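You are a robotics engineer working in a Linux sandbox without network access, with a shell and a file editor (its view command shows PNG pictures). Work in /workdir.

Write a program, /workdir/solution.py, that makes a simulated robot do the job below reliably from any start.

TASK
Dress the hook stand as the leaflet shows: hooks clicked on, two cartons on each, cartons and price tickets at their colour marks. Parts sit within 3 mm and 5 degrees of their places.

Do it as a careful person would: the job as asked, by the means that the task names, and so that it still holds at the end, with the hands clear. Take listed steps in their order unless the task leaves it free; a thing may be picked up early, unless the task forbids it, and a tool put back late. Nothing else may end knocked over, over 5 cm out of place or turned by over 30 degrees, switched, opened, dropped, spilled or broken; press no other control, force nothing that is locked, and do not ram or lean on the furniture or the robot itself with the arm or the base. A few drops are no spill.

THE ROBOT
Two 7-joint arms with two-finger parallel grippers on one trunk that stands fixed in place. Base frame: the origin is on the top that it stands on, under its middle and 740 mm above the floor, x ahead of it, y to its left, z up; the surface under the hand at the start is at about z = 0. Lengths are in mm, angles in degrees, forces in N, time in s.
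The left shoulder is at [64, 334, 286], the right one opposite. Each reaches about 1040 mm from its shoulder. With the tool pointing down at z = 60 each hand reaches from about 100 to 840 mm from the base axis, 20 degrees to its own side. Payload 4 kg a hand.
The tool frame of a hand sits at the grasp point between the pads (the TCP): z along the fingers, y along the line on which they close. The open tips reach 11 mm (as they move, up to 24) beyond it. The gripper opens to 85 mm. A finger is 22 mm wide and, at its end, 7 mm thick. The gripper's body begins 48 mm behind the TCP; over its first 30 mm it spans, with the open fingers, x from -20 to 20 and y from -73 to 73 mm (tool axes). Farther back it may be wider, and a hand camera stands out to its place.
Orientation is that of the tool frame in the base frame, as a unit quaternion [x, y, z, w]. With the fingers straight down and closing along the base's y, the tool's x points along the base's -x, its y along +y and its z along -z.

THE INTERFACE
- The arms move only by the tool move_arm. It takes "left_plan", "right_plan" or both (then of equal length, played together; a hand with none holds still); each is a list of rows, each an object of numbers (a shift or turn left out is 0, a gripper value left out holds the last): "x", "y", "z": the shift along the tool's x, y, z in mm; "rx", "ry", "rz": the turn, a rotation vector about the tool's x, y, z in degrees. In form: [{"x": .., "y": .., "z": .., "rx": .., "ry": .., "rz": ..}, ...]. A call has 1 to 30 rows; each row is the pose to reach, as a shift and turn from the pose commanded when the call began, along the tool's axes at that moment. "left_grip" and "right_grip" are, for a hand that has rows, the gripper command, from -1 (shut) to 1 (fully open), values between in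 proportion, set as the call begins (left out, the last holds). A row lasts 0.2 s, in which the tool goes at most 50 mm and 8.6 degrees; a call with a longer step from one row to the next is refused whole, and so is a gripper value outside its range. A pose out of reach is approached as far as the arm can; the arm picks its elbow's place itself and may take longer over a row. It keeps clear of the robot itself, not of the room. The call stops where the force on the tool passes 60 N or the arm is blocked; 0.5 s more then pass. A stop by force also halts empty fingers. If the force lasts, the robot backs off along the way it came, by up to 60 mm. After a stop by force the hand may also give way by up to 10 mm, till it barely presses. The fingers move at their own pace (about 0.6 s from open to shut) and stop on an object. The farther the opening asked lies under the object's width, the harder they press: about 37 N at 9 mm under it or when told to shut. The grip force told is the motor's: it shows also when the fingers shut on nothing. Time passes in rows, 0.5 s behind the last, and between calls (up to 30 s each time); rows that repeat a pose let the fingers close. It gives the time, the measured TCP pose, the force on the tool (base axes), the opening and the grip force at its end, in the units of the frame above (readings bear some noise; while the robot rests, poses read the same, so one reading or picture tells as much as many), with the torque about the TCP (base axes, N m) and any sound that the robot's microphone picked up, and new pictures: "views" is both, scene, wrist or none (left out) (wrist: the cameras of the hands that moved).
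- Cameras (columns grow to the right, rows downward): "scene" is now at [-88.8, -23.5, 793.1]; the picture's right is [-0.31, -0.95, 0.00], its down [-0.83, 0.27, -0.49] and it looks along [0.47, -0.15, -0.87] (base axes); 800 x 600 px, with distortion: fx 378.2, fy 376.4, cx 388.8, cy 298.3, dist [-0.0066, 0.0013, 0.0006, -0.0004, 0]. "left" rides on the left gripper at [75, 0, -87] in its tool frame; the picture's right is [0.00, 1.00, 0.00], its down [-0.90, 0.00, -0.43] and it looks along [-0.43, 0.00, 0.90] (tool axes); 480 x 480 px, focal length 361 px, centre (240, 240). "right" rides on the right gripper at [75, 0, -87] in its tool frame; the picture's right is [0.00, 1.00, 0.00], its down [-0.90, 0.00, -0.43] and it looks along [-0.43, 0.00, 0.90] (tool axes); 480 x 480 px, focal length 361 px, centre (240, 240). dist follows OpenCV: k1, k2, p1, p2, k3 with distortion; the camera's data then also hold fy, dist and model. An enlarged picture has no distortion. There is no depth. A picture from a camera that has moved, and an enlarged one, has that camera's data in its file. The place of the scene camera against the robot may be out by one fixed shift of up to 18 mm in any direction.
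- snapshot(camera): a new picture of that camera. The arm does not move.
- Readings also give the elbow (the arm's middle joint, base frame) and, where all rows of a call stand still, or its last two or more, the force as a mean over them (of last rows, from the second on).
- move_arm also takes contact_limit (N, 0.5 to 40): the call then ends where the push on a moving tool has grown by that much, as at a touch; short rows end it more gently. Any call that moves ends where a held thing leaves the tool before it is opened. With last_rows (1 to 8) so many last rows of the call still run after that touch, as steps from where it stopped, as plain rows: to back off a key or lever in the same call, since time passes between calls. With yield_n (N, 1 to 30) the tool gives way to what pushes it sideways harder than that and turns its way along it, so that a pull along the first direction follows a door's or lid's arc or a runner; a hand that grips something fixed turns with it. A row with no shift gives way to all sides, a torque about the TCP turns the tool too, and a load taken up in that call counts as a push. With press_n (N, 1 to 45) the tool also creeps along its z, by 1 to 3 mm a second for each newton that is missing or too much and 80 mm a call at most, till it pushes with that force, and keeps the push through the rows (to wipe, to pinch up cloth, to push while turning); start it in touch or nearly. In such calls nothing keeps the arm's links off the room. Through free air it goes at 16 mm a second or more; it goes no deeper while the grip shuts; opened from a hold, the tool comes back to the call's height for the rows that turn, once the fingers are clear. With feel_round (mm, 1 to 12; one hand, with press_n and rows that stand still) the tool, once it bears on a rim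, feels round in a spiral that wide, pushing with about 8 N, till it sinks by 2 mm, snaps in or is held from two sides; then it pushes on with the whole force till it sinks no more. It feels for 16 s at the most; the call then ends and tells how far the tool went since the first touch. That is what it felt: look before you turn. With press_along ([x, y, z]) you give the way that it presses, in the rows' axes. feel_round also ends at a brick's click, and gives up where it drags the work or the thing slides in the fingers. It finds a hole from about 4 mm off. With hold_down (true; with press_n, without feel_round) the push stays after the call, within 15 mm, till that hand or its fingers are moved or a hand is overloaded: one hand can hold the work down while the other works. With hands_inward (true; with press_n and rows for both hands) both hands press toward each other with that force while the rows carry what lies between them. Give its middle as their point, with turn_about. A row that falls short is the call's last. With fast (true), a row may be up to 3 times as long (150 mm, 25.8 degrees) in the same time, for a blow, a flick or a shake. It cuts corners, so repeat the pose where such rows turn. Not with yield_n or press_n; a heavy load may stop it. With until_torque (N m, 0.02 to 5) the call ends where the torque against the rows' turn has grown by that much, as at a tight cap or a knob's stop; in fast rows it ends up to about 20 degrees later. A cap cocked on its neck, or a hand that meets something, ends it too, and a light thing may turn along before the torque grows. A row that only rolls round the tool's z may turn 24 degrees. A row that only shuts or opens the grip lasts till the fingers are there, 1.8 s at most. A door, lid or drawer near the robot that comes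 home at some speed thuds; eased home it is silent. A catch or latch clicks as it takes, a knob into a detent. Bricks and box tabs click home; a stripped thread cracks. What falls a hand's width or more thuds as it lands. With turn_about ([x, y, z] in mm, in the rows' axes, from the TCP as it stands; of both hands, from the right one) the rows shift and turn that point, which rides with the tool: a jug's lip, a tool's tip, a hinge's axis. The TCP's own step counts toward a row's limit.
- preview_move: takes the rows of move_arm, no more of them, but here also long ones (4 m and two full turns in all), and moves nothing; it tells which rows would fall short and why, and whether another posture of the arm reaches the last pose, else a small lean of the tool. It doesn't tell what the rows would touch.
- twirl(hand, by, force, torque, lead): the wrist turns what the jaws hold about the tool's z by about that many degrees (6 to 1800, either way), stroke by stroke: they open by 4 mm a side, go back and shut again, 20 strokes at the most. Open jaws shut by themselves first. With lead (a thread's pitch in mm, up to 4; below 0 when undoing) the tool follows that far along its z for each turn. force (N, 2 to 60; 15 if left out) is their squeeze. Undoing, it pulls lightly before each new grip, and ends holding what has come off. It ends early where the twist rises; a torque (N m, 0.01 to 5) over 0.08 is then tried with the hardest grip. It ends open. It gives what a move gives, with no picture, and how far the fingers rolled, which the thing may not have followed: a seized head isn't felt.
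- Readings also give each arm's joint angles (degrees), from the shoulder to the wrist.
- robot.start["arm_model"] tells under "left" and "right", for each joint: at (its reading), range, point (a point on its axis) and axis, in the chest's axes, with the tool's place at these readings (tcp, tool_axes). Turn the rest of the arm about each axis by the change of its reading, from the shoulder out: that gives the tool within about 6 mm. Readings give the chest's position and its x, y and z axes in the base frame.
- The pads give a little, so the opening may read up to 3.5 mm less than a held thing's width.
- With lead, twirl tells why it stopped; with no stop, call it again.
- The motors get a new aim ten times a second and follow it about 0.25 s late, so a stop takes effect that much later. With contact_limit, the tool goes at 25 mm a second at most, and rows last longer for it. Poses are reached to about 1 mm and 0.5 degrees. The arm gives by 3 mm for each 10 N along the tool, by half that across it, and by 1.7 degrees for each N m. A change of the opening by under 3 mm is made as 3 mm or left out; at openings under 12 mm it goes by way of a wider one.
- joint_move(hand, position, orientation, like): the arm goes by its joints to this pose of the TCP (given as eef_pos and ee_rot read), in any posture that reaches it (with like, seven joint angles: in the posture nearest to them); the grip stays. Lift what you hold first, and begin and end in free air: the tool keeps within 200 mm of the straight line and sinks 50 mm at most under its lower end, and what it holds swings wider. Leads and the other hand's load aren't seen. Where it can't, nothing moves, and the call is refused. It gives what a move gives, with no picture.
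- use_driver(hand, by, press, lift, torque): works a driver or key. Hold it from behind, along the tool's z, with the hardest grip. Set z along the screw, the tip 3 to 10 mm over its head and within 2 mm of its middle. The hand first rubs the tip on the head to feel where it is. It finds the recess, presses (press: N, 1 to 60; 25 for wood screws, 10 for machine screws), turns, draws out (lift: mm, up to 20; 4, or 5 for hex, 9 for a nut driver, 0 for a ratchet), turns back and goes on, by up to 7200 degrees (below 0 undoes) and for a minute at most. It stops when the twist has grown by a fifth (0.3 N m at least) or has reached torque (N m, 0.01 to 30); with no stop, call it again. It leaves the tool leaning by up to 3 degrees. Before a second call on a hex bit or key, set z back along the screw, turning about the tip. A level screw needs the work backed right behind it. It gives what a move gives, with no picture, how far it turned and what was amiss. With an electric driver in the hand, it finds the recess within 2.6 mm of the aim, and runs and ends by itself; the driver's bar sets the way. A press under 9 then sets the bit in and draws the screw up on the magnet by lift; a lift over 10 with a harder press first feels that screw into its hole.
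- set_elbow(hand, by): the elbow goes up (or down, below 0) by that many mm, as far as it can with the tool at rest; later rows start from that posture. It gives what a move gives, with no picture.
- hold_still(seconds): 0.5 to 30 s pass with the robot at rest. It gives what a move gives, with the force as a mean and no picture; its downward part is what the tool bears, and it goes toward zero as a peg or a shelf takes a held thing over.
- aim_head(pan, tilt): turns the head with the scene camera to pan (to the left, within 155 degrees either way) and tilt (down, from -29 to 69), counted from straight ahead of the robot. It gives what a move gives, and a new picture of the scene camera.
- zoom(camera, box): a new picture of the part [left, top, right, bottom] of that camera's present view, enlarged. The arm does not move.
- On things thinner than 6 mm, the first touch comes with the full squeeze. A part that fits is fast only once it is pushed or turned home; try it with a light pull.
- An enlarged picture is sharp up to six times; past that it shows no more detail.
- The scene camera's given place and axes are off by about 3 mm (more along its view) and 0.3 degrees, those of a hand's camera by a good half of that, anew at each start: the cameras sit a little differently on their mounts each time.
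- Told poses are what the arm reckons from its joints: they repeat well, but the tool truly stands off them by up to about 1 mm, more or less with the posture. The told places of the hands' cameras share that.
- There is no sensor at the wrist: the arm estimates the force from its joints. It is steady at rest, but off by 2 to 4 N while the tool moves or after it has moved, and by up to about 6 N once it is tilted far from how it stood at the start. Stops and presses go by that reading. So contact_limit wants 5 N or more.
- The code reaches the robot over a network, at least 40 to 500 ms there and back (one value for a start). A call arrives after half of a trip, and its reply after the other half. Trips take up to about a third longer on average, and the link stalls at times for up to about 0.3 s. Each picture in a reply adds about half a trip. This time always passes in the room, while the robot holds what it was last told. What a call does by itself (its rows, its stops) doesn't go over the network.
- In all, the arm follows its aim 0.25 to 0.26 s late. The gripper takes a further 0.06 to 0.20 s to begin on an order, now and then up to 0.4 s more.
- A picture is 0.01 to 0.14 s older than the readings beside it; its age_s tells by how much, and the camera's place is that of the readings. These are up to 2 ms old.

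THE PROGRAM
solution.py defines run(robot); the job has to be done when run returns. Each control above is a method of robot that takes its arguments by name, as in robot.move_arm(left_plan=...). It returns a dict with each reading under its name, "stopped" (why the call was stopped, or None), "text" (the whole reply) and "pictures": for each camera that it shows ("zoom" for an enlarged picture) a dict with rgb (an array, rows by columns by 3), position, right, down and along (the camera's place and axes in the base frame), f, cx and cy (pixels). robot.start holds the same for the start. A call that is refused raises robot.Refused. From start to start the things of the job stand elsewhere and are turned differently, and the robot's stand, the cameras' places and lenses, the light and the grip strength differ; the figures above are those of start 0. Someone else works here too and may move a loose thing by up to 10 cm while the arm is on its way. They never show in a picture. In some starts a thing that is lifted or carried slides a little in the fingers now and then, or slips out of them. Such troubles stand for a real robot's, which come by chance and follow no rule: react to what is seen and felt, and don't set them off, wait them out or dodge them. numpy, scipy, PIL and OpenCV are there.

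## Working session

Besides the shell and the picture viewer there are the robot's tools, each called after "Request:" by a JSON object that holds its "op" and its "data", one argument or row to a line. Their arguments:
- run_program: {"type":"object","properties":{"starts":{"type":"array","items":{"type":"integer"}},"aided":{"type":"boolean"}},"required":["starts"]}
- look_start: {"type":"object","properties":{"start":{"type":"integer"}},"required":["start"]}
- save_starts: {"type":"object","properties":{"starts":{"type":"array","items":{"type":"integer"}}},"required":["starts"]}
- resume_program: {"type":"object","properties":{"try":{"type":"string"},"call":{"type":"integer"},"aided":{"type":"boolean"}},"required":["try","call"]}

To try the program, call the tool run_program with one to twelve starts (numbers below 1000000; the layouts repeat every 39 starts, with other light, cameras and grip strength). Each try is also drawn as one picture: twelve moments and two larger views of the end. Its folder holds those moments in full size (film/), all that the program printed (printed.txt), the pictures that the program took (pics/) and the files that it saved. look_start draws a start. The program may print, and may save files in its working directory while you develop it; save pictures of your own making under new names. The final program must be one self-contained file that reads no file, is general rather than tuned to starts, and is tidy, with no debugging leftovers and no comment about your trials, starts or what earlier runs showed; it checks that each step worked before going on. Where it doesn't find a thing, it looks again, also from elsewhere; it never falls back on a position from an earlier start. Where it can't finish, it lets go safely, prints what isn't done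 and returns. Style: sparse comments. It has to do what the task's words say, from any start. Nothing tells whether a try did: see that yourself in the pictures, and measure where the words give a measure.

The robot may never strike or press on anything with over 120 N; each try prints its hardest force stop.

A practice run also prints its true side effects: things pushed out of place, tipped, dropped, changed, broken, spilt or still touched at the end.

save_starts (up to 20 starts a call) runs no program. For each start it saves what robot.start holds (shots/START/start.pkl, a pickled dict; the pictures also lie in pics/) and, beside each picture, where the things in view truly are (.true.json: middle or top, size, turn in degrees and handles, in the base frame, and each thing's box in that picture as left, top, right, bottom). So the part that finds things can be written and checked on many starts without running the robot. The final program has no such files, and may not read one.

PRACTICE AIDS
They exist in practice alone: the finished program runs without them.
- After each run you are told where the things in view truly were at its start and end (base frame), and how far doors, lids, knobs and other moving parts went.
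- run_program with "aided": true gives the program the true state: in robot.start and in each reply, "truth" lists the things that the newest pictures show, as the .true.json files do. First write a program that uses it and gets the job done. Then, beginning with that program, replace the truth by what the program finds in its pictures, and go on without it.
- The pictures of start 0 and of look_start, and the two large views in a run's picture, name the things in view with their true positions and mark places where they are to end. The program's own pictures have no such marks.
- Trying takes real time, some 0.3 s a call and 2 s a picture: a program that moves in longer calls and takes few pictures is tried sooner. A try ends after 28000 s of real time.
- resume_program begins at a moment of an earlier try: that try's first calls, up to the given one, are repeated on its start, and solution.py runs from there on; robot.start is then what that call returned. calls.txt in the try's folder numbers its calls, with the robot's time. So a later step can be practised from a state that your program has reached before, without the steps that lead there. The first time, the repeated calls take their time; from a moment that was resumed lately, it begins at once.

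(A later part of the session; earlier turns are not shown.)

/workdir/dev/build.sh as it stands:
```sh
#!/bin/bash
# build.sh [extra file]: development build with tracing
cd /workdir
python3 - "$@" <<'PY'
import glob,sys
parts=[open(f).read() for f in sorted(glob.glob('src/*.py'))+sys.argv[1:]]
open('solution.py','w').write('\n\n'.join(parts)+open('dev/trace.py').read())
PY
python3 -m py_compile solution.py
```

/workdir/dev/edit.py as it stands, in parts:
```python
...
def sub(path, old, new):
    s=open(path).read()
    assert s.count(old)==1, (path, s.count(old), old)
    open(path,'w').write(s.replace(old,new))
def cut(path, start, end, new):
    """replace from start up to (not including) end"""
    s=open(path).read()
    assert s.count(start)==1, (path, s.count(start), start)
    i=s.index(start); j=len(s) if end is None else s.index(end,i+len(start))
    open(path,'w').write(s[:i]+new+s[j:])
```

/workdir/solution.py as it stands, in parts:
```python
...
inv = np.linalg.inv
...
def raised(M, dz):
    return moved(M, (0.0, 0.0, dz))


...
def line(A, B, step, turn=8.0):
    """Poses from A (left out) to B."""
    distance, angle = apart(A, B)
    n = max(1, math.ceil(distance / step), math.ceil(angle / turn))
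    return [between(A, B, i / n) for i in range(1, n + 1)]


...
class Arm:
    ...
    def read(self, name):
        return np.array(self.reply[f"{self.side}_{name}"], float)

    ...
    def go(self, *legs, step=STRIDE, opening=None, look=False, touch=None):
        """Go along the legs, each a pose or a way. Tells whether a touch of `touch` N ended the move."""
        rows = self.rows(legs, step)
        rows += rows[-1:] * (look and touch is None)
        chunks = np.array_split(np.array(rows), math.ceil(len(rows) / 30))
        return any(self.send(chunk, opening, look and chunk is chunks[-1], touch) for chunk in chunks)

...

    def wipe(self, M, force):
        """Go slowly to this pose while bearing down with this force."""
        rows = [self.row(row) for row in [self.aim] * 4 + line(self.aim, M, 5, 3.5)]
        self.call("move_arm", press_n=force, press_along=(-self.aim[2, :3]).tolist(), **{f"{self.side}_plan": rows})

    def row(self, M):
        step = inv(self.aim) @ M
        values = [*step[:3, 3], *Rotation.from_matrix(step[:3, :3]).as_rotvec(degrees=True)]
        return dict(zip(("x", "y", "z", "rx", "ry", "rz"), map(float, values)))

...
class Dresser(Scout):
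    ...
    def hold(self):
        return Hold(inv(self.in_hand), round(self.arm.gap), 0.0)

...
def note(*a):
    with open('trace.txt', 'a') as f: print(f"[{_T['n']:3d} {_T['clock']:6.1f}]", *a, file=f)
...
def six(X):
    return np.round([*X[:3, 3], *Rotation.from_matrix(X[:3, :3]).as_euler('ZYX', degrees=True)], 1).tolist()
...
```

```bash
cd /workdir && cat src/d_world.py
```

```text
# ---------------------------------------------------------------- what stands where

CELL, BARE_SHARE = 20.0, 0.2
GRID = np.stack(np.meshgrid(np.arange(-700, 900, CELL), np.arange(-1300, 1300, CELL), [0.0], indexing="ij"), -1)[:, :, 0]
CELLS = GRID.reshape(-1, 3)
RESTING, TIPPED = (5, 5, 0.7, 0.5, 0.5, 8), (5, 5, 0.7, 0.5, 12, 8)
LEANING, STUDIED = (6, 6, 5, 8, 8, 8), (1.5, 1.5, 0.7, 1, 1, 2)
HEAD_POLE = [box((-50, 50), (-50, 50), (0, 42)), box((-38, 38), (-37, 37), (40, 68)), box((-33, 33), (-32, 32), (60, 100)),
             box((-110, 82), (-30, 30), (90, 120)), box((-110, 22), (-25, 25), (115, 850))]
Hint = namedtuple("Hint", "paint spot size eye unpack")


class Part:
    """X is its pose if known; `on_stand` the same against the stand that bears it; `job` is set once it sits right."""

    def __init__(self, shape, paint):
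        self.shape, self.paint = shape, paint
        self.X = self.on_stand = self.job = self.last_seen = None
        self.range, self.spread, self.tried = math.inf, RESTING, []
        self.unsearched, self.unstudied = np.ones((2, len(CELLS)))

    def forget(self):
        self.last_seen = self.last_seen if self.X is None else self.middle
        self.X = self.on_stand = self.job = None
        self.unsearched, self.unstudied = np.ones((2, len(CELLS)))

    def odds(self, pockets):
        """How likely the part is at each cell, before any search."""
        spots = [(self.last_seen, 100, 80)] * (self.last_seen is not None)
        spots += [(P[:3, 3], 15, 40) for P in pockets if self.shape is TICKET]
        return 1 + sum(weight * np.exp(-np.linalg.norm((CELLS - spot)[:, :2], axis=1) / spread) for spot, weight, spread in spots)

    def is_fresh(self, tool):
        """A hold that has twice led nowhere isn't tried again."""
        return sum(max(apart(tool, old)) < 13 for old in self.tried) < 2

    @property
    def middle(self):
        return carry(self.X, self.shape.middle)


def pocket(shape, X):
    """The rack's pocket, none or one, in which a part stands."""
    racked = shape is TICKET and X[2, 2] > 0.9 and -4 < X[2, 3] - RACK_FLOOR < 2.5
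    return [level(X @ pose(z=4.5), 0.0)] if racked else []


def rack(pockets):
    return [b for P in pockets for b in POCKET.at(P)]


def askew(shape, X):
    """How freely an upright part may have moved; a racked ticket can tip in its pocket."""
    return RESTING if shape.is_level(X) else TIPPED


def lies_flat(shape, X):
    return shape is TICKET and X[2, 0] > 0.8


def find_stand(view, spots, blocks=NOTHING):
    """The stand, in any turn, with its middle near one of these spots."""
    hits = []
    for spot in spots:
        poses = [pose(*spot, 0, yaw) @ pose(-STAND.middle[0]) for yaw in range(0, 360, 15)]
        hits += match(STAND, "stand", view, poses, 70, count=2)
    hits = sorted(hits, key=lambda hit: -hit[0])[:8]
    fits = [fit(STAND, "stand", X, [view], (30, 30, 6, 0.3, 0.3, 12), 20, blocks=blocks) for _, X in hits]
    return max(fits, key=merit, default=Fit(None, 0.0, 0, 0.0))


def arm_boxes(working, folded):
    """From the two shoulders: the working arm's base, and the rest of the robot."""
    rest = [box((-48, 48), (-48, 48), (0, 170), pose(*folded[:2])), box((-130, 55), (-95, 95), (170, 800), pose(*folded[:2]))]
    return [box((-48, 48), (-48, 48), (0, 345), pose(*working[:2]))], HEAD_POLE + rest


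class World:
    def __init__(self, stand, *shoulders):
        self.stand, self.shoulders = stand, shoulders
        self.own_base, self.robot = arm_boxes(*shoulders)
        self.parts = [Part(HOOK, "metal") for _ in STATIONS]
        self.parts += [Part(shape, colour) for shape in (CARTON, CARTON, TICKET) for colour in COLOURS]
        self.bare, self.votes = None, np.zeros((2, len(CELLS)))
        self.top, self.room, self.strangers, self.pockets, self.colours = None, [], [], [], ()
        self.hints = []

    def swapped(self):
        """The same world with the other arm at work."""
        world = copy.copy(self)
        world.shoulders = self.shoulders[::-1]
        world.own_base, world.robot = arm_boxes(*world.shoulders)
        return world

    def known(self, without=()):
        return [part for part in self.parts if part.X is not None and part not in without]

    def things(self, without=()):
        return [b for part in self.known(without) for b in part.shape.solid.at(part.X)] + rack(self.pockets)

    def obstacles(self, without=()):
        fixed = self.robot + self.own_base + self.room + self.strangers
        return Boxes(STAND.solid.at(self.stand) + self.things(without) + fixed)

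    def screens(self, without=()):
        """What may stand between a camera and a part."""
        seen = [b for part in self.known(without) for b in part.shape.drawn.at(part.X)]
        return seen + rack(self.pockets) + STAND.solid.at(self.stand) + HEAD_POLE + self.own_base

    def alike(self, part):
        """What else has this part's paint."""
        boxes = [b for other in self.known([part]) if other.paint == part.paint for b in other.shape.drawn.at(other.X)]
        return Boxes(boxes + [mark for mark, colour in zip(Boxes(MARKS).at(self.stand), self.colours) if colour == part.paint])

    def set_stand(self, S):
        self.stand = S
        for part in self.parts:
            if part.on_stand is not None:
                part.X = S @ part.on_stand

    def marks(self, views, S):
        """For each station, how much of each colour its mark shows, summed over the points in view; and their number."""
        shown, count = np.zeros((len(STATIONS), len(COLOURS))), np.zeros(len(STATIONS))
        blocks = Boxes(self.things() + STAND.solid.at(S))
        for view, (i, (F, half)) in itertools.product(views, enumerate(MARKS)):
            points = carry(S @ F, [(x * half[0], y * half[1], 1) for x in (-0.5, 0.5) for y in np.linspace(-0.85, 0.85, 7)])
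            uv = view.project(points[view.shows(points, blocks)])[0]
            if len(uv):
                shown[i] += [sample(view.paint(colour), uv).sum() for colour in COLOURS]
                count[i] += len(uv)
        return shown, count

    def depth_on_top(self, points):
        """How far inside the top's outline the points lie."""
        low, high = self.top
        return np.minimum(points[..., :2] - low, high - points[..., :2]).min(-1)

    def chart(self, view):
        """Note where this view shows bare table; from that, the top's outline and what else stands on it."""
        uv, depth = view.project(CELLS)
        paint = cv2.blur(view.paint("table") * ramp(view.light, -0.9, -0.6), (7, 7))
        known = STAND.solid.at(self.stand) + self.things()
        seen = view.shows(CELLS, Boxes(known)) & (depth < 1100)
        self.votes += [seen & (sample(paint, uv) > 0.93), seen]
        self.bare = np.uint8(self.votes[0] > BARE_SHARE * self.votes[1]).reshape(GRID.shape[:2])
        _, labels, stats, _ = cv2.connectedComponentsWithStats(
            cv2.morphologyEx(self.bare, cv2.MORPH_OPEN, np.ones((3, 3))), connectivity=4)
        top = np.isin(labels, 1 + np.flatnonzero(stats[1:, cv2.CC_STAT_AREA] > 60))
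        rows, columns = np.flatnonzero(top.sum(1) > 14), np.flatnonzero(top.sum(0) > 5)
        if not len(rows) or not len(columns):
            return
        low, high = GRID[rows[0], columns[0], :2] - CELL / 2, GRID[rows[-1], columns[-1], :2] + CELL / 2
        self.top = low, high
        far, tall = 3000, (-100, 2000)
        self.room = [box((-far, low[0]), (-far, far), tall), box((-far, far), (-far, low[1] - 170), tall),
                     box((-far, far), (high[1] + 170, far), tall)]
        unseen = (self.depth_on_top(GRID) > 0) & (self.bare == 0)
        explained = Boxes(known + self.robot + self.own_base)
        unseen &= ~explained.crossed(ZENITH, CELLS, 1.0, 25.0).reshape(unseen.shape)
        unseen = cv2.morphologyEx(np.uint8(unseen), cv2.MORPH_OPEN, np.ones((5, 5)))
        unseen = cv2.morphologyEx(unseen, cv2.MORPH_CLOSE, np.ones((7, 7)))
        self.strangers = []
        for x, row in zip(GRID[:, 0, 0], unseen):
            ends = GRID[0, :, 1][np.flatnonzero(np.diff(row, prepend=0))].reshape(-1, 2) - CELL / 2
            self.strangers += [box((x - CELL / 2, x + CELL / 2), ys, (0, 280)) for ys in ends]

    def in_sight(self, view, spots=CELLS + (0, 0, 20)):
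        """The spots at which this view would show a part well."""
        near = np.linalg.norm(spots - view.eye, axis=1) < 570
        near[near] = view.shows(spots[near], Boxes(self.screens()), 40)
        return near

    def open_ground(self):
        taken = Boxes(self.robot + self.own_base + self.strangers).crossed(ZENITH, CELLS)
        return (self.depth_on_top(CELLS) > 0) * np.where(taken, 0.2, 1.0)

    def likely(self, parts):
        """How much each cell is worth searching for these parts."""
        return sum(part.odds(self.pockets) * part.unsearched for part in parts) * self.open_ground()

    def lead(self, parts):
        """The likeliest patch that may be one of these parts, if it is worth more than a search."""
        ground = self.open_ground()
        odds = {paint: ground * sum(part.odds(self.pockets) * part.unstudied for part in parts if part.paint == paint)
                for paint in {part.paint for part in parts}}

        def worth(hint):
            near = odds[hint.paint][np.linalg.norm((CELLS - hint.spot)[:, :2], axis=1) < 35]
            return near.mean() * hint.size ** 2 * (0.3 if hint.paint == "metal" else 1.0) if len(near) else 0.0

        best = max((hint for hint in self.hints if hint.paint in odds), key=worth, default=None)
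        return best if best and worth(best) > 0.02 * self.likely(parts).max() else None

    def measure(self, part, X, views, reach=6.0, spread=None):
        X = raised(X, RACK_FLOOR - X[2, 3]) if pocket(part.shape, X) and spread != LEANING else X
        blocks = Boxes(self.screens([part]) + rack(pocket(part.shape, X)))
        return fit(part.shape, part.paint, X, views, spread or part.spread, reach, blocks=blocks, alike=self.alike(part))

    def measure_stand(self, view, reach):
        blocks = Boxes(self.things() + HEAD_POLE + self.own_base)
        return fit(STAND, "stand", self.stand, [view], (reach, reach, 0.7, 0.15, 0.15, reach / 4), reach, blocks=blocks)

    def note_pockets(self, view):
        """The rack's pockets are kept in mind when their tickets have gone, for as long as the rack is there."""
        filled = [P for part in self.known() if part.on_stand is None for P in pocket(part.shape, part.X)]
        self.pockets = filled + [P for P in self.pockets if all(apart(P, Q)[0] > 18 for Q in filled)
                                 and share_round(view, "table", P[:3, 3], (8, 16)) < 0.7]

    def check(self, view, skip=()):
        """Measure anew the loose parts in this view, and forget those that have gone."""
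        for part in self.known(skip):
            distance = np.linalg.norm(part.middle - view.eye)
            if part.on_stand is not None or distance > 600 or not view.shows(part.middle[None], border=0)[0]:
                continue
            result = self.measure(part, part.X, [view], 3.0)
            if not is_sound(result, part.shape):
                result = max(result, self.measure(part, part.X, [view], 7.0), key=merit)
            gone = result.fill < (0.15 if part.shape is HOOK else -0.4) or distance < 330 and result.support < 0.4
            if is_sound(result, part.shape):
                if distance < min(part.range + 30, 350) or part.shape.differs(part.X, result.X) > 7:
                    part.X, part.range = result.X, distance
            elif gone and result.seen > 25 and shows_face(view, part.shape, part.X):
                note("  lost", part.paint, six(part.X), np.round(result[1:], 2))
                part.forget()

    def search(self, views, skip=()):
        """Look in the last view for the parts whose places aren't known. One that hasn't been seen before
        stands upright, and must agree with all the views; any other patch is noted, to be studied."""
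        view = views[-1]
        for paint in (*COLOURS, "metal"):
            self.hints = [hint for hint in self.hints if hint.paint != paint or not self.in_sight(view, hint.spot[None])[0]]
            for spot, size in self.blobs(view, paint) if self.missing(paint, skip) else ():
                hidden = self.explained(view, paint)
                if sample(hidden, spot[None])[0] > 0.5:
                    continue
                kinds = {part.shape: part for part in self.missing(paint, skip) if part.last_seen is None}.values()
                found = [(result, part) for part in kinds for result in self.identify(views, part, spot, hidden)]
                if found:
                    result, part = max(found, key=lambda pair: merit(pair[0]))
                    self.enter(part, result.X, view, askew(part.shape, result.X))
                    note("  found", len(part.shape.points), paint, six(part.X), np.round(result[1:], 2))
                else:
                    self.hints.append(Hint(paint, view.ground(spot, 20.0), size, view.eye, view.packed()))
        self.note_pockets(view)
        passed = np.where(self.in_sight(view), 0.25, 1.0)
        for part in self.parts:
            part.unsearched *= passed

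    def missing(self, paint, skip=()):
        return [part for part in self.parts if part.paint == paint and part.X is None and part not in skip]

    def enter(self, part, X, view, spread):
        part.X, part.range, part.spread = X, np.linalg.norm(carry(X, part.shape.middle) - view.eye), spread
        if part.shape is CARTON and X[2, 2] > 0.9 and X[2, 3] > 50 and self.on_plate(X[:3, 3]):
            part.on_stand = inv(self.stand) @ X
        self.hints = [hint for hint in self.hints if hint.paint != part.paint
                      or not Boxes(part.shape.solid.at(X)).crossed(hint.eye, hint.spot[None], 2.0, 8.0)[0]]

    def explained(self, view, paint):
        """The pixels where known things, or things too bulky for a part, may show this paint."""
        stand = STAND.solid.at(self.stand)
        boxes = [b for part in self.known() if paint in ("metal", part.paint) for b in part.shape.solid.at(part.X)]
        rows, columns = np.mgrid[2:view.size[1]:4, 2:view.size[0]:4]
        other = np.max([view.paint(name) for name in ("table", "wood", *COLOURS)], axis=0) < 0.5
        other = np.uint8(other & (view.mask(view.outline(stand), grow=3) + view.fingers == 0))[rows, columns]
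        other = cv2.morphologyEx(other, cv2.MORPH_OPEN, disc(1))
        other = cv2.morphologyEx(other, cv2.MORPH_CLOSE, disc(math.ceil(14 * view.scale / 4)))
        bulk = cv2.dilate(cv2.morphologyEx(other, cv2.MORPH_OPEN, disc(math.ceil(30 * view.scale / 4))), disc(1))
        if paint in HUES:
            known = view.mask(view.outline(boxes + Boxes(MARKS).at(self.stand)), grow=3)
        else:
            known = view.mask(view.outline(boxes + stand[1:] + SEAMS.at(self.stand)), grow=2) | view.fingers
            ground = view.ground(np.stack([columns.ravel(), rows.ravel()], 1))
            bulk |= ((self.depth_on_top(ground) < 12) | Boxes(self.robot + self.own_base).crossed(view.eye, ground)).reshape(rows.shape)
        return np.float32(known | cv2.resize(bulk, tuple(view.size), interpolation=cv2.INTER_NEAREST))

    def shown(self, view, paint):
        """The pixels that show this paint with nothing known to account for it."""
        if paint in HUES:
            return cv2.morphologyEx(view.paint(paint), cv2.MORPH_CLOSE, disc(4)) * (1 - self.explained(view, paint))
        plate = view.mask(view.outline(STAND.solid.at(self.stand)[:1]), grow=2)
        marks = view.mask(view.outline(Boxes(MARKS).at(self.stand)), grow=3)
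        painted = sum(view.paint(colour) for colour in COLOURS).clip(0, 1)
        sheen = cv2.morphologyEx(view.light, cv2.MORPH_OPEN, np.ones((math.ceil(40 * view.scale),) * 2))
        dark = np.maximum(sheen, np.median(view.light[plate > 0]) if plate.any() else 0.0)
        silver = view.paint("metal") * np.where(plate, ramp(view.light - dark, 0.35, 0.55), 1.0)
        fine = view.fine * (1 - view.mask(view.outline(rack(self.pockets)), grow=3))
        return np.float32(np.maximum(fine, silver) * (1 - cv2.dilate(painted, disc(4)) * (1 - marks)) * (1 - self.explained(view, paint)))

    def blobs(self, view, paint):
        """Patches that could be a part of this paint: their middles and sizes (up to 1), the plainest first."""
        shown = self.shown(view, paint)
        if paint == "metal":
            scale = view.focal[0] / view.eye[2]
            density = cv2.GaussianBlur(shown, (0, 0), 17 * scale)
            peaks = (density == cv2.dilate(density, np.ones((int(50 * scale),) * 2))) & (density > 0.06)
            middles, sizes = np.argwhere(peaks)[:, ::-1] + 0.5, np.minimum(density[peaks] / 0.3, 1)
            spots = view.ground(middles, 12.0)
        else:
            _, _, stats, middles = cv2.connectedComponentsWithStats(np.uint8(shown > 0.5))
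            middles = middles[1:] + 0.5
            spots = view.ground(middles, 25.0)
            area = stats[1:, cv2.CC_STAT_AREA] * (view.project(spots)[1] / view.focal[0]) ** 2
            sizes = np.minimum(area / 900, 1) * (area > 100) * (area < 16000)
        distance = np.linalg.norm(spots - view.eye, axis=1)
        worth = sizes * (distance < 650) * (self.depth_on_top(spots) > -30) / distance ** 2
        worth *= np.where(view.shows(spots, border=30), 1, 0.1)
        ranked = (i for i in np.argsort(-worth) if worth[i] > 0)
        return [(middles[i], sizes[i]) for i in ranked
                if self.on_plate(spots[i], 60) or share_round(view, "table", spots[i], (50, 65)) > 0.2][:8]

    def on_plate(self, points, margin=0.0):
        return np.all(np.abs(carry(inv(self.stand), points)[..., :2] - (50, 0)) < np.array([85, 190]) + margin, axis=-1)

    def can_be(self, shape, X):
        """No part is sunk into the table or the plate."""
        return Boxes([TABLE, STAND.solid.at(self.stand)[0]]).clearance(carry(X, shape.hull), 0.0) > -(4 if shape is HOOK else 2.5)

    def identify(self, views, part, spot, hidden):
        """Upright poses in which the part may be the patch at this spot of the last view."""
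        view, shape = views[-1], part.shape
        rest = pose(z=RACK_FLOOR) if shape is TICKET else shape.rests[0]
        x, y, z = view.ground(spot, carry(rest, shape.middle)[2])
        if shape is TICKET and share_round(view, "wood", (x, y, z), (12, 24, 34)) < 0.1:
            return
        poses = [pose(x, y, 0, yaw) @ rest for yaw in range(0, 360 // len(shape.twins), 6 if shape is HOOK else 12)]
        for score, X in match(shape, part.paint, view, poses, 38, hidden, 4):
            if score < 0.35:
                continue
            X = self.measure(part, X, [view], 3.0 if shape is HOOK else 6.0, RESTING).X
            near = [v for v in views if np.linalg.norm(v.eye - X[:3, 3]) < 620]
            if any(v.shows(carry(X, shape.hull)).mean() > 0.85 for v in near):
                result = self.measure(part, X, near, 4.0, RESTING)
                if shape is TICKET and result.support < 0.85:
                    other = self.measure(part, X, near, 6.0, TIPPED)
                    result = other if merit(other) > merit(result) + 0.08 else result
                if is_sound(result, shape) and (shape is not TICKET or shows_rack(view, result.X[:3, 3])):
                    yield result

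    def carve(self, views, paint, spot):
        """A cloud of cubes round a spot, each with the views' votes for and against this paint;
        its corner, and the middle and size (in cubes) of its thickest lump."""
        cubes, pro, con, screens = CUBES + (*spot[:2], 0), 0.0, 0.0, Boxes(self.screens())
        for view in views:
            shown = cv2.dilate(self.shown(view, paint), disc(1))
            unclear = np.max([shown, self.explained(view, paint), view.fingers, view.body(paint) * (paint in HUES)], axis=0)
            uv, depth = view.project(cubes)
            pro = pro + sample(shown, uv)
            con = con + sample(np.float32(1 - unclear), uv) * (depth < sample(view.depths(screens), uv) + 8)
        cloud = (pro - 1.5 * con) / np.maximum(pro + con, max(2, 0.6 * len(views)))
        cloud[self.on_plate(cubes) & (cubes[..., 2] < PLATE - 1)] = -1
        solid = np.float32(cloud > 0.55)
        nearness = np.exp(-(np.linalg.norm(cubes - spot, axis=-1) / 90) ** 2)
        peak = cubes[np.unravel_index((ndimage.gaussian_filter(solid, 5) * nearness).argmax(), solid.shape)]
        lump = cubes[(solid > 0) & (np.linalg.norm(cubes - peak, axis=-1) < 75)]
        return cloud, cubes[0, 0, 0], lump.mean(0) if len(lump) else spot, len(lump)

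    def lying(self, part, view, spot):
        """For each side that the part can lie on, its likeliest pose on the table or the plate near this spot."""
        floor, hidden = pose(*spot[:2], PLATE * self.on_plate(spot)), self.explained(view, part.paint)
        turns = ([floor @ pose(yaw=yaw) @ rest for yaw in range(0, 360, 8)] for rest in part.shape.rests)
        return [hit for poses in turns for hit in match(part.shape, part.paint, view, poses, 40, hidden, 1) if hit[0] > 0.35]

    def make_out(self, views, paint, cloud, corner, centre):
        """Enter the missing part that this lump is, however it lies."""
        found = []
        for part in {part.shape: part for part in sorted(self.missing(paint), key=lambda p: p.last_seen is not None)}.values():
            for score, X in nestle(part.shape, cloud, corner, centre) + self.lying(part, views[-1], centre):
                if score > 0.2:
                    result = self.measure(part, X, views, 5.0, LEANING)
                    result = self.measure(part, result.X, views, 3.0, LEANING)
                    note("  try", len(part.shape.points), round(score, 2), six(X), six(result.X), np.round(result[1:], 2))
                    good = is_sound(result, part.shape) or len(views) > 3 and is_likely(result, part.shape)
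                    if good and self.can_be(part.shape, result.X):
                        found.append((merit(result) + 0.3 * score + 0.3 * (part.shape is CARTON), result.X, part))
        if found:
            _, X, part = max(found, key=lambda item: item[0])
            X = max((X @ twin for twin in part.shape.twins), key=lambda Y: Y[2, 0])
            if part.shape is TICKET:
                screens = Boxes(self.screens())
                view = max(views, key=lambda v: face_on(v, X) * v.shows(carry(X, TICKET.inner), screens).mean() ** 2)
                X = right_way_up(view, X, screens)
            self.enter(part, X, views[-1], STUDIED)
            note("  made out", len(part.shape.points), paint, six(part.X))
        return bool(found)


def face_on(view, X):
    return abs(unit(carry(inv(X), view.eye) - TICKET.middle)[0])


def shows_face(view, shape, X):
    """A ticket can't be measured edge on."""
    return shape is not TICKET or face_on(view, X) > 0.25


def parallax(views, point):
    rays = unit(np.array([view.eye for view in views]) - point)
    return math.degrees(math.acos(min((rays @ rays.T).min(), 1.0)))


def share_round(view, paint, spot, radii):
    """The share of a paint on these rings round a spot."""
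    rings = np.array([pose(*spot[:2], 4, yaw) @ (r, 0, 0, 1) for r in radii for yaw in range(0, 360, 12)])[:, :3]
    rings = rings[view.shows(rings)]
    return sample(view.paint(paint), view.project(rings)[0]).mean() if len(rings) else 0.0


def shows_rack(view, spot):
    return share_round(view, "wood", spot, (10, 16, 22)) > max(0.1, 2 * share_round(view, "table", spot, (10, 16, 22)))


def is_sound(result, shape):
    """Whether a fit is good enough to tell a new find."""
    if shape is HOOK:
        return result.support + result.fill > 1.25 and result.fill > 0.5 and result.seen > 90
    return result.support > 0.62 and merit(result) > 0.92 and result.seen > 40


def is_likely(result, shape):
    """Whether a fit is good enough to confirm a part where it is expected."""
    if shape is HOOK:
        return result.fill > 0.45 and result.support > max(0.35, min(0.5, 1.15 - result.fill))
    return result.support > 0.5 and result.fill > 0.2
```

```bash
cd /workdir && cat src/e_plan.py; cat dev/edit.py; cat dev/tr.sh
```

```text
# ---------------------------------------------------------------- planning

Hold = namedtuple("Hold", "tool width cost")
Job = namedtuple("Job", "name step shape paint goal near")
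Descent = namedtuple("Descent", "ease opening way")
Plan = namedtuple("Plan", "action part worth X hold descent spot", defaults=[None] * 5)
LAYER = 100.0
RELEASE = {HOOK: 12.0, CARTON: 9.0, TICKET: 9.0}
HOOK_LET_GO = 12.0
ARCS = sorted(itertools.product((0, 30, 70, 120, 180, 260), (0, 60, -60, 130, -130, 220, -220), (3.0, 0.4)),
              key=lambda arc: arc[0] + 0.4 * abs(arc[1]) - 15 * arc[2])


def holds(shape, width, centre, depth, leans, best=None, turn=0.0, cost=0.0, about=np.eye(4)):
    """Tool poses in a part's frame with the tips `depth` beyond the centre and the camera on either side."""
    balls, found = hand_balls(width + 6), []
    for lean, back in itertools.product(leans, (0, 1)):
        tool = about @ pose(*centre, yaw=turn, pitch=lean, roll=180) @ pose(z=depth - tip_reach(width), yaw=180 * back)
        if shape.solid.clearance(carry(tool, balls[:, :3]), balls[:, 3]) > 1:
            found.append(Hold(tool, width, cost if best is None else cost + abs(lean - best) / 5 + 4 * back))
    return found


def flat_holds(leans, best=None, width=50, roll=0):
    """For a ticket that lies on its face: the fingers' lower corners reach down to what it lies on."""
    found = []
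    for lean in leans:
        sine, cosine = math.sin(math.radians(lean)), math.cos(math.radians(lean))
        z = np.clip(17 * cosine / 0.6, -14, 14) - 11 * sine * np.clip(cosine / 0.6, -1, 1)
        found += holds(TICKET, width, (11 * abs(cosine) - 1.7, 0, z), 0, [lean], best, cost=6, about=pose(z=19, roll=roll))
    return found


def loop_holds(s):
    """For a hook with no room round its clip: by the loop, as it lies on the table, faces up or stands on edge."""
    found = holds(HOOK, 20, carry(LOOP, (s, 0, 0)), 5, np.arange(120, 241, 10), cost=2)
    for lean in (25, 32, 39, 46, -25, -32):
        centre = carry(LOOP, (s, 0, 11 * abs(math.sin(math.radians(lean))) - WIRE))
        found += holds(HOOK, 20, centre, 0, [lean - WIRE_SLOPE], cost=2)
    for roll in (90, -90):
        found += holds(HOOK, 2 * WIRE, (0, 0, 0), 4, np.arange(-45, 46, 15), cost=4, about=LOOP @ pose(s, roll=roll))
    return found


def clip_holds():
    """Across each of the clip's three widths, from all round; and by its corners, to turn it over."""
    found = holds(HOOK, 30, (0, 0, 20), 4, ROUND) + holds(HOOK, 14.3, (0, 0, 22), 4, ROUND, turn=90)
    found += holds(HOOK, 28, (0, 0, 0), 3, ROUND, about=pose(z=14, roll=90))
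    found += holds(HOOK, 30, (5, 0, 22), 0, np.arange(36, 73, 4), cost=2)
    found += holds(HOOK, 30, (5, 0, 14), 0, np.arange(112, 145, 4), cost=2)
    for side in (1, -1):
        found += holds(HOOK, 14.3, (0, 12 * side, 21), 0, side * np.arange(116, 141, 4), turn=90, cost=4)
    return found


ROUND = np.arange(-180, 180, 4.0)
FITTING = {HOOK: holds(HOOK, 30, (1.2, 0, 24), 3.7, np.arange(-5, 45, 2.5), 20),
           CARTON: holds(CARTON, 54, (1, 0, 60), 12, np.arange(15, 46, 2.5), 20)
           + holds(CARTON, 54, (3, 0, 54), 6, np.arange(35, 53, 2.5), 45, cost=7),
           TICKET: holds(TICKET, 50, (0, 0, 31), 7.8, np.arange(17.5, 56, 2.5), 30)}
FLAT = flat_holds(np.arange(35, 56, 2.5), 47.5)
ANY = {HOOK: clip_holds() + loop_holds(35) + loop_holds(55),
       CARTON: [*holds(CARTON, 54, (0, 0, 58), 12, ROUND), *holds(CARTON, 54, (0, 0, 50), 1, ROUND),
                *holds(CARTON, 22, (0, 0, 56), 12, ROUND, turn=90)],
       TICKET: [*holds(TICKET, 50, (0, 0, 31), 7.8, ROUND), *holds(TICKET, 50, (0, 0, 7), 7.8, ROUND, cost=4),
                *(hold for y in (-14, 0, 14) for hold in holds(TICKET, 3, (0, y, 32), 8, ROUND, turn=90))]}
ANY_FLAT = flat_holds(np.arange(40, 141, 5)) + flat_holds(np.arange(40, 141, 5), width=38, roll=90)
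DRAG_GAP = 6.0


def any_holds(shape, X):
    return [hold for hold in (ANY_FLAT if lies_flat(shape, X) else ANY[shape]) if (X @ hold.tool)[2, 2] < -0.3]


def presses(shape, X, front):
    """Holds in which the finger tips merely bear on top of a part, at its middle or toward its near edge."""
    middle, solid, balls = carry(X, shape.middle), Boxes(shape.solid.at(X)), hand_balls(DRAG_GAP)
    spots = middle + [(x, y, 0) for x, y in itertools.product(range(-51, 52, 3), repeat=2)]
    tops = np.array([solid.heights(spots + shift) for shift in ((0, 0, 0), (3, 0, 0), (-3, 0, 0), (0, 3, 0), (0, -3, 0))])
    spots[:, 2] = tops[0]
    spots = spots[tops.min(0) > tops.max(0).clip(0) - 2.5]
    for out, side in itertools.product((0, 12, 25, 200) if len(spots) else (), front + np.arange(0, 360, 15)):
        spot = spots[np.linalg.norm((spots - pose(*middle, side)[:3] @ (out, 0, 0, 1))[:, :2], axis=1).argmin()]
        for lean, back in itertools.product((10, 25, 35, 45, 50, 55), (0, 180)):
            tool = pose(*spot, side, lean, 180) @ pose(-10.5, 0, -tip_reach(DRAG_GAP), back)
            if solid.clearance(carry(tool, balls[:, :3]), balls[:, 3]) > -2:
                yield Hold(inv(X) @ tool, 0.0, 0.0)


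def hanging(x, y):
    """A carton that hangs by its eye this far out on a seated hook."""
    top = carry(LOOP, (0, 0, WIRE))[2] + (x - LOOP[0, 3]) * math.tan(math.radians(WIRE_SLOPE))
    return pose(x, y, HOOK_SEAT + top - EYE_TOP)


def jobs_for(colours):
    """The leaflet's steps: each part's goal on the stand, and the pose from which it is fitted."""
    stations = list(zip(STATIONS, colours))
    jobs = [Job(f"hook at the {colour} mark", 0, HOOK, "metal", pose(0, y, HOOK_SEAT), pose(0, y, HOOK_SEAT + 35))
            for y, colour in stations]
    for step, x, row in zip((1, 2), CARTON_X, ("back", "front")):
        jobs += [Job(f"{row} {colour} carton", step, CARTON, colour, hanging(x, y), raised(hanging(HOOK_TIP + 16, y), 3.5))
                 for y, colour in stations]
    return jobs + [Job(f"{colour} ticket", 3, TICKET, colour, pose(SLOT_X, y, PLATE), pose(SLOT_X, y, SLOT_TOP + 9))
                   for y, colour in stations]


def load_balls(shape, in_hand):
    return np.column_stack([carry(in_hand, shape.hull), np.full(len(shape.hull), 2.0)])


def lowest(tools, balls):
    return (carry(tools, balls[:, :3])[..., 2] - balls[:, 3]).min(-1)


def sets_down(hold, rest, steep=0.6):
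    """Whether a part so held can be set down on this side."""
    return (rest @ hold.tool)[2, 2] < -steep and lowest(rest @ hold.tool, hand_balls(hold.width)) > -1.5


def awkward(X, rest, take):
    """How poor a hold is for taking a part from X and setting it down on that side."""
    descent, hold = take
    return 7 * max((X @ hold.tool)[2, 2], (rest @ hold.tool)[2, 2]) - descent.ease + hold.cost


def hover(tool, balls, margin=15.0):
    """The tool straight above this pose, clear of the parts on the table."""
    return raised(tool, max(LAYER + margin - lowest(tool, balls), 50))


def poses_along(way, step=15.0):
    return np.array([way[0], *(M for A, B in zip(way, way[1:]) for M in line(A, B, step))])


class Planner:
    """Finds poses and ways that keep the arm, the hand and its load clear of everything known.
    What this arm sets down is taken on by the arm of the `taker`, if that is another."""

    def __init__(self, reach, world, without=(), taker=None):
        self.reach, self.world, self.without, self.taker = reach, world, without, taker or self
        self.obstacles = Boxes([*world.obstacles(without), TABLE])
        self.tall = Boxes(HEAD_POLE + world.room + world.strangers + STAND.solid.at(world.stand))

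    def gap(self, tools, balls):
        tools = np.reshape(tools, (-1, 4, 4))
        return min(self.obstacles.clearance(carry(tools, balls[:, :3]), balls[:, 3]),
                   self.tall.clearance(self.reach.links(tools), 50.0))

    def arc(self, A, B, balls, loaded, options=ARCS):
        """The lowest clear arc from A to B, above all that may stand on the table, also where the hand cuts its corners;
        if that can be, not close round the shoulder, and with a load not near the top's edge."""
        ends = np.array([A, B])
        room = min(2.0, self.reach.room(ends) - 1)
        floor = min(LAYER + 5, lowest(ends, balls).min() - 3)
        inside = min(120.0, self.world.depth_on_top(ends[:, :3, 3]).min()) - 10 if loaded else -math.inf
        lean = min(-2.0, self.reach.lean(ends) - 4)
        tight = [self.gap(end, balls) - 2 for end in ends]

        def is_clear(poses):
            away = np.linalg.norm(poses[:, None, :3, 3] - ends[:, :3, 3], axis=2)
            return all(self.gap(M, balls) > margin for M, margin in zip(poses, np.minimum(20.0, (tight + 0.1 * away).min(1))))

        best, least = None, math.inf
        for rise, bulge, slope in options:
            way = self.reach.arc(A, B, ends[:, 2, 3].max() + rise, slope, bulge)
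            fault = max(lean - self.reach.lean(way), (inside - self.world.depth_on_top(way[:, :3, 3]).min()) / 4, 0.0)
            if fault < least - 2 * (fault > 0) and self.reach.room(way) > room and lowest(way, balls).min() > floor and is_clear(way):
                rows = [A, *paced([A, *way], STRIDE, self.reach), B]
                if is_clear(np.array([between(P, Q, 0.5) for P, Q in zip(rows, rows[2:])])):
                    best, least = way, fault
            if not least:
                break
        return best

    def route(self, A, B, balls, loaded, came_from, detour=False):
        """One arc from A to B; or else arcs by way of a pose high before the shoulder, or of where the hand came from."""
        stops = [A, B, self.reach.home, came_from, raised(A, 90), raised(B, 90)]
        arc = functools.cache(lambda i, j: self.arc(stops[i], stops[j], balls, loaded))
        for by in [(), (2,), (3,), (4, 5), (3, 2), (4, 2, 5)][detour:]:
            pairs = list(zip((0, *by), (*by, 1)))
            if (all(self.gap(stops[i], balls) > 10 and (i == 3 or self.reach.room(stops[i]) > 0) for i in by)
                    and all(arc(*pair) is not None for pair in pairs)):
                return [arc(*pair) for pair in pairs]
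        return self.feel_out(A, B, balls, loaded)

    def feel_out(self, A, B, balls, loaded):
        """Grow plain arcs from both ends toward poses picked at random, until they meet."""
        chance, trees = np.random.default_rng(0), ([(A, [])], [(B, [])])
        direct = self.reach.arc(A, B, max(A[2, 3], B[2, 3]), 0.4, 0.0)
        for _ in range(1500):
            stray = chance.uniform((-220, -220, -60, -30, -30, -60), (220, 220, 220, 30, 30, 60)) * chance.uniform(0.2, 1)
            M = moved(direct[int(chance.beta(0.5, 0.5) * (len(direct) - 1))] @ twist([0, 0, 0, *stray[3:]]), stray[:3])
            if self.reach.room(M) < 2 or self.reach.lean(M) < -10 or lowest(M, balls) < LAYER + 8 or self.gap(M, balls) < 12:
                continue
            for tree in trees:
                for near, arcs in sorted(tree, key=lambda node: np.dot(apart(node[0], M), (1, 3)) + 60 * len(node[1]))[:2]:
                    way = self.arc(near, M, balls, loaded, [(0, 0, 0.4), (0, 0, 3.0)])
                    if way is not None:
                        tree.append((M, [*arcs, np.array([near, *way])]))
                        break
            if trees[0][-1][0] is trees[1][-1][0]:
                return trees[0][-1][1] + [way[::-1] for way in trees[1][-1][1][::-1]]
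        raise Trouble("there is no clear way")

    def descent(self, tool, width, load, extras=(22, 16, 10)):
        """How easily (up to 8; impossible below 1) the hand gets to this pose and takes the load away,
        with the opening and the way out: straight up, or first back along the fingers or level, never ending under the rail."""
        best = Descent(-math.inf, 0.0, None)
        snug = min(0.0, self.obstacles.clearance(carry(tool, load[:, :3]), load[:, 3])) - 1.5
        back, flat = -tool[:3, 2], -unit(tool[:3, 2] * (1, 1, 0))
        overhang = (RAIL_TOP - LAYER) * self.world.on_plate(tool[:3, 3], 60)
        exits = [(0, None), (14, 60 * back), (14, 130 * back), (14, 60 * flat), (14, 120 * flat), (3, 90 * back)]
        for (lift, retreat), extra in itertools.product(exits, extras):
            balls = hand_balls(min(width + extra, FULL_GAP))
            ease = min(self.reach.room(tool) + 1, 8.0)
            ease = min(ease, self.gap(tool, balls)) if ease > 1 else ease
            if ease < -8:
                break
            if ease <= max(best.ease, 0):
                continue
            way = [tool] if retreat is None else [tool, raised(tool, lift), moved(raised(tool, lift), retreat)]
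            way.append(hover(way[-1], balls))
            poses = poses_along([*way, raised(way[-1], overhang)])
            ease = min(ease, self.reach.room(poses_along(way)) + 1, self.gap(poses, balls))
            ease *= (0.8 + 0.2 * extra / extras[0]) * (1 if retreat is None else 0.9)
            if ease > best.ease and self.obstacles.clearance(carry(poses, load[:, :3]), load[:, 3]) > snug:
                best = Descent(ease, width + extra, way)
            if best.ease > 5:
                break
        return best

    def taking(self, shape, X, hold, **how):
        return self.descent(X @ hold.tool, hold.width, load_balls(shape, inv(hold.tool)), **how)

    def pressing(self, X, hold):
        return self.descent(X @ hold.tool, 0.0, hand_balls(0)[:1], (DRAG_GAP,))

    def gate(self, job, tool):
        """The tool above the job's place, with the part clear of the whole stand."""
        return raised(self.world.stand @ job.near @ tool, RAIL_TOP + 25 - job.near[2, 3])

    def fitting(self, job, hold):
        """How easily the hand brings a part to its place and lets go."""
        S = self.world.stand
        near, goal = S @ job.near @ hold.tool, raised(S @ job.goal @ hold.tool, HOOK_LET_GO * (job.shape is HOOK))
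        way = poses_along([self.gate(job, hold.tool), near, goal], 25)
        room = min(self.reach.room(way), 8.0)
        return room if room < 0 else min(room, 3 * self.gap(way, hand_balls(hold.width + RELEASE[job.shape])))

    def direct(self, part, X, job):
        """The best hold by which a part that lies at X goes straight to its place."""
        shape, best = part.shape, None
        for hold in sorted(FLAT if lies_flat(shape, X) else FITTING[shape], key=lambda h: h.cost):
            if best is not None and best.worth > 24 - hold.cost:
                break
            for Y in (X @ twin for twin in shape.twins if part.is_fresh(X @ twin @ hold.tool)):
                descent = self.taking(shape, Y, hold)
                fitting = self.fitting(job, hold) if descent.ease > 2.2 else 0
                worth = 2 * descent.ease + fitting - hold.cost
                if fitting > 2 and (best is None or worth > best.worth):
                    best = Plan("fit", part, worth, Y, hold, descent)
        return best

    def free_spots(self, near):
        """Bare places, well apart and with room round them, the handiest first."""
        world, cells = self.world, GRID[::2, ::2].reshape(-1, 3)
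        bare = cv2.erode(world.bare, np.ones((3, 3)))[::2, ::2].ravel() > 0
        out = np.array([np.linalg.norm((cells - arm.reach.shoulder)[:, :2], axis=1) for arm in (self, self.taker)])
        good = bare & (world.depth_on_top(cells) > 100) & (out.min(0) > 250) & (out.mean(0) < 620) & (out.max(0) < 720)
        cells, out, things = cells[good], out[:, good], world.obstacles(self.without)
        cost = np.linalg.norm(cells - near, axis=1) / 15 + np.abs(out - 420).mean(0) / 8
        cost += np.maximum(self.reach.shoulder[0] - cells[:, 0], 0) / 3
        cost -= [things.clearance(cell[None] + (0, 0, 30), 50.0) for cell in cells]
        spots = []
        for cell in cells[np.argsort(cost)]:
            spots += [cell] * all(np.linalg.norm(cell - spot) > 70 for spot in spots)
        return spots[:20]

    def goes_on(self, part, X, job):
        """Whether a part that lies at X is easily taken to its place, or else turned toward upright."""
        shape = part.shape
        if X[2, 2] > 0.9 or lies_flat(shape, X):
            plan = self.direct(part, X, job)
            return plan is not None and plan.worth > (16 if X[2, 2] > 0.9 else 4)
        better = [rest for rest in shape.rests if rest[2, 2] > X[2, 2] + 0.5]
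        return any(self.taking(shape, X, hold).ease > 3.5 for hold in ANY[shape]
                   if (X @ hold.tool)[2, 2] < -0.5 and any(sets_down(hold, rest) for rest in better))

    def parking(self, part, hold, rest, spots, job):
        """Where the part, so held, can be set down on this side; with a job, so that it goes on from there."""
        if not sets_down(hold, rest, 0.4):
            return None
        places = (pose(*cell, yaw + heading(self.world.stand)) @ rest
                  for cell, yaw in itertools.product(spots, (0, 25, -25, 180, 155, -155, 50, -50, 90, -90, 130, -130)))
        room = (Y for Y in places if self.taking(part.shape, raised(Y, 8), hold, extras=(14,)).ease > 5)
        return next((Y for Y in itertools.islice(room, 30) if not job or self.taker.goes_on(part, Y, job)), None)

    def shifting(self, part, job):
        """A hold by which the part can be set down elsewhere, upright if that can be, and so be taken anew."""
        shape, X = part.shape, part.X
        takes = [(self.taking(shape, X, hold), hold) for hold in any_holds(shape, X) if part.is_fresh(X @ hold.tool)]
        takes = [take for take in takes if take[0].ease > 1]
        spots = self.free_spots(part.middle) if takes else ()
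        options = itertools.product((job, None) if job else (None,), shape.rests)
        for onward, rest in sorted(options, key=lambda option: np.clip(round(X[2, 2] - option[1][2, 2]), -1, 1)):
            suited = sorted((take for take in takes if sets_down(take[1], rest)), key=functools.partial(awkward, X, rest))
            for descent, hold in suited[:4]:
                spot = self.parking(part, hold, rest, spots, onward)
                if spot is not None:
                    cost = (14 if rest[2, 2] > 0.9 else 24) + 10 * (onward is not job)
                    return Plan("shift", part, 2 * descent.ease - cost, X, hold, descent, spot)
        return None

    def room_at(self, tools, balls):
        room = self.reach.room(tools) + 1
        return room - 30 if room < 1 else min(room, self.gap(tools, balls))

    def slides(self, part):
        """Ways over what the part lies on that end with more room for the hand, the best first, each with its gain."""
        world, shape, X, middle = self.world, part.shape, part.X, part.middle
        front, on_plate = heading(world.stand), world.on_plate(middle)
        grips = any_holds(shape, X)[::1 if shape is TICKET else 3]
        snug = min(2.0, self.obstacles.clearance(carry(raised(X, 4), shape.hull), 0.0) - 0.5)

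        def room(Y):
            hand = max((self.room_at(Y @ hold.tool, hand_balls(hold.width + 16)) for hold in grips), default=-12)
            return np.clip(hand, -12, 4) + 0.1 * self.obstacles.clearance(carry(Y, shape.middle[None]) + (0, 0, 85), 0.0)

        ways, now = [], room(X)
        for x, y, turn in itertools.product(range(-90, 91, 15), (0, 25, -25, 55, -55), (0, 25, -25, 50, -50, 75, -75)):
            way = poses_along([X, pose(*middle, front) @ pose(x, y, 0, turn - front) @ moved(X, -middle)], 10)
            end = carry(way[-1], shape.middle)
            if (world.on_plate(end, -10 if on_plate else 10) == on_plate and world.depth_on_top(end) > 50
                    and self.obstacles.clearance(carry(way, shape.hull) + (0, 0, 4), 0.0) > snug):
                ways.append((room(way[-1]) - now - math.hypot(x, y) / 60 - abs(turn) / 40, way))
        return sorted((item for item in ways if item[0] > 0.7), key=lambda item: -item[0])

    def dragging(self, part):
        """A plan to draw a part that can't be gripped away under the finger tips."""
        X, balls = part.X, hand_balls(DRAG_GAP)
        tips = [hold for hold in presses(part.shape, X, heading(self.world.stand))
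                if part.is_fresh(X @ hold.tool) and self.room_at(X @ hold.tool, balls) > 1.2]
        for gain, way in self.slides(part)[:80] if tips else ():
            for hold in tips[::1 + len(tips) // 100]:
                if self.room_at(way[-1] @ hold.tool, balls) > 1 and self.room_at(way @ hold.tool, balls) > 1:
                    there, back = (self.pressing(Y, hold) for Y in (X, way[-1]))
                    if min(there.ease, back.ease) > 0.8:
                        return Plan("drag", part, gain - 60, X, hold, there, way[-1])
        return None
A,B,C,D,E,F=['/workdir/src/'+n+'.py' for n in ('a_geom','b_sight','c_arm','d_world','e_plan','f_work')]
def sub(path, old, new):
    s=open(path).read()
    assert s.count(old)==1, (path, s.count(old), old)
    open(path,'w').write(s.replace(old,new))
def cut(path, start, end, new):
    """replace from start up to (not including) end"""
    s=open(path).read()
    assert s.count(start)==1, (path, s.count(start), start)
    i=s.index(start); j=len(s) if end is None else s.index(end,i+len(start))
    open(path,'w').write(s[:i]+new+s[j:])
#!/bin/bash
# tr.sh RUN [from] [to]: the main lines of a trace
awk -F'[][ ]+' -v a=${2:-0} -v b=${3:-99999} '$2>=a && $2<=b' /workdir/runs/$1/trace.txt | grep -E "=====|dropped|made out|TROUBLE|trouble|aside|plan |lost|bear|HARNESS|left the tool|$4xxxx" | grep -v "trouble harness" | sed -E 's/; the commanded.*one//; s/stopped in row [0-9]+ \([a-z]+ hand\): //' | cut -c1-175
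```

```bash
cd /workdir && grep -n "def drag" -A 18 runs/031_start27/solution.py 2>/dev/null | head -60; ls runs | tail -30
```

```text
1624:    def dragging(self, part):
1625-        """A way to draw a part that can't be gripped, under the finger tips, to where there is more room for the hand."""
1626-        world, shape, X, middle, balls = self.world, part.shape, part.X, part.middle, hand_balls(DRAG_GAP)
1627-        front, on_plate = heading(world.stand), world.on_plate(middle)
1628-        grips = any_holds(shape, X)[::1 if shape is TICKET else 3]
1629-        tips = [hold for hold in presses(shape, X, front)
1630-                if part.is_fresh(X @ hold.tool) and self.room_at(X @ hold.tool, balls) > 1.2]
1631-        snug = min(2.0, self.obstacles.clearance(carry(raised(X, 4), shape.hull), 0.0) - 0.5)
1632-
1633-        def room(Y):
1634-            hand = max((self.room_at(Y @ hold.tool, hand_balls(hold.width + 16)) for hold in grips), default=-12)
1635-            return np.clip(hand, -12, 4) + 0.1 * self.obstacles.clearance(carry(Y, shape.middle[None]) + (0, 0, 85), 0.0)
1636-
1637-        ways, now = [], room(X)
1638-        for x, y, turn in itertools.product(range(-90, 91, 15), (0, 25, -25, 55, -55), (0, 25, -25, 50, -50, 75, -75)):
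1639-            way = poses_along([X, pose(*middle, front) @ pose(x, y, 0, turn - front) @ moved(X, -middle)], 10)
1640-            end = carry(way[-1], shape.middle)
1641-            if (tips and world.on_plate(end, -10 if on_plate else 10) == on_plate and world.depth_on_top(end) > 50
1642-                    and self.obstacles.clearance(carry(way, shape.hull) + (0, 0, 4), 0.0) > snug):
--
2134:    def drag(self, plan):
2135-        arm, part, hold = self.arm, plan.part, plan.hold
2136-        X = self.reach_for(plan)
2137-        goal = plan.spot @ inv(plan.X) @ X
2138-        if not arm.go(raised(X @ hold.tool, 2), raised(X @ hold.tool, -5), touch=6) or (arm.tool - X @ hold.tool)[2, 3] > 4:
2139-            part.forget()
2140-            raise Trouble("the finger tips did not come to bear on the part")
2141-        start = raised(arm.aim, -2.5)
2142-        note("  bear", six(inv(X @ hold.tool) @ arm.tool), arm.read("force"))
2143-        arm.go(start, line(start, goal @ inv(X) @ start, 5, 3), step=5)
2144-        note("  drawn", arm.read("force"))
2145-        part.X, part.on_stand, part.spread = goal, None, LEANING
2146-        self.trail = (self.planner(part).pressing(goal, hold).way or [None, *self.trail[::-1]])[:0:-1]
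2147-        self.retrace()
2148-        part.forget()
2149-
2150-    def unhang(self, plan):
2151-        arm, job, x = self.arm, self.job_at(plan.part), plan.part.on_stand[0, 3]
2152-        self.take(plan)
031_start31
031_start32
031_start33
031_start34
031_start35
031_start36
031_start37
032_start0
032_start13
032_start19
032_start23
032_start26
032_start3
032_start32
032_start7
033_start0
033_start13
033_start16
033_start19
033_start21
033_start26
033_start28
033_start32
033_start35
033_start5
033_start7
033_start9
034_start16
035_start16
036_start16
```

```bash
cd /workdir && mkdir -p dev/bak && cp -r src dev/bak/src_1040 && python3 - <<'E'
import sys; sys.path.insert(0,'dev')
from edit import *
cut(C,'    def wipe(self','    def row(self','')
sub(F,'''        note("  bear", six(inv(X @ hold.tool) @ arm.tool), arm.read("force"))
        arm.wipe(goal @ inv(X) @ arm.aim, 8)
        note("  drawn", arm.read("force"), six(inv(goal @ hold.tool) @ arm.tool), arm.reply["text"][:300])
''','''        start = raised(arm.aim, -2.5)
        note("  bear", six(inv(X @ hold.tool) @ arm.tool), arm.read("force"))
        arm.go(start, line(start, goal @ inv(X) @ start, 5, 3), step=5)
        note("  drawn", arm.read("force"))
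''')
E
dev/build.sh && grep -c "pickle.load" solution.py
```

```text
0
```

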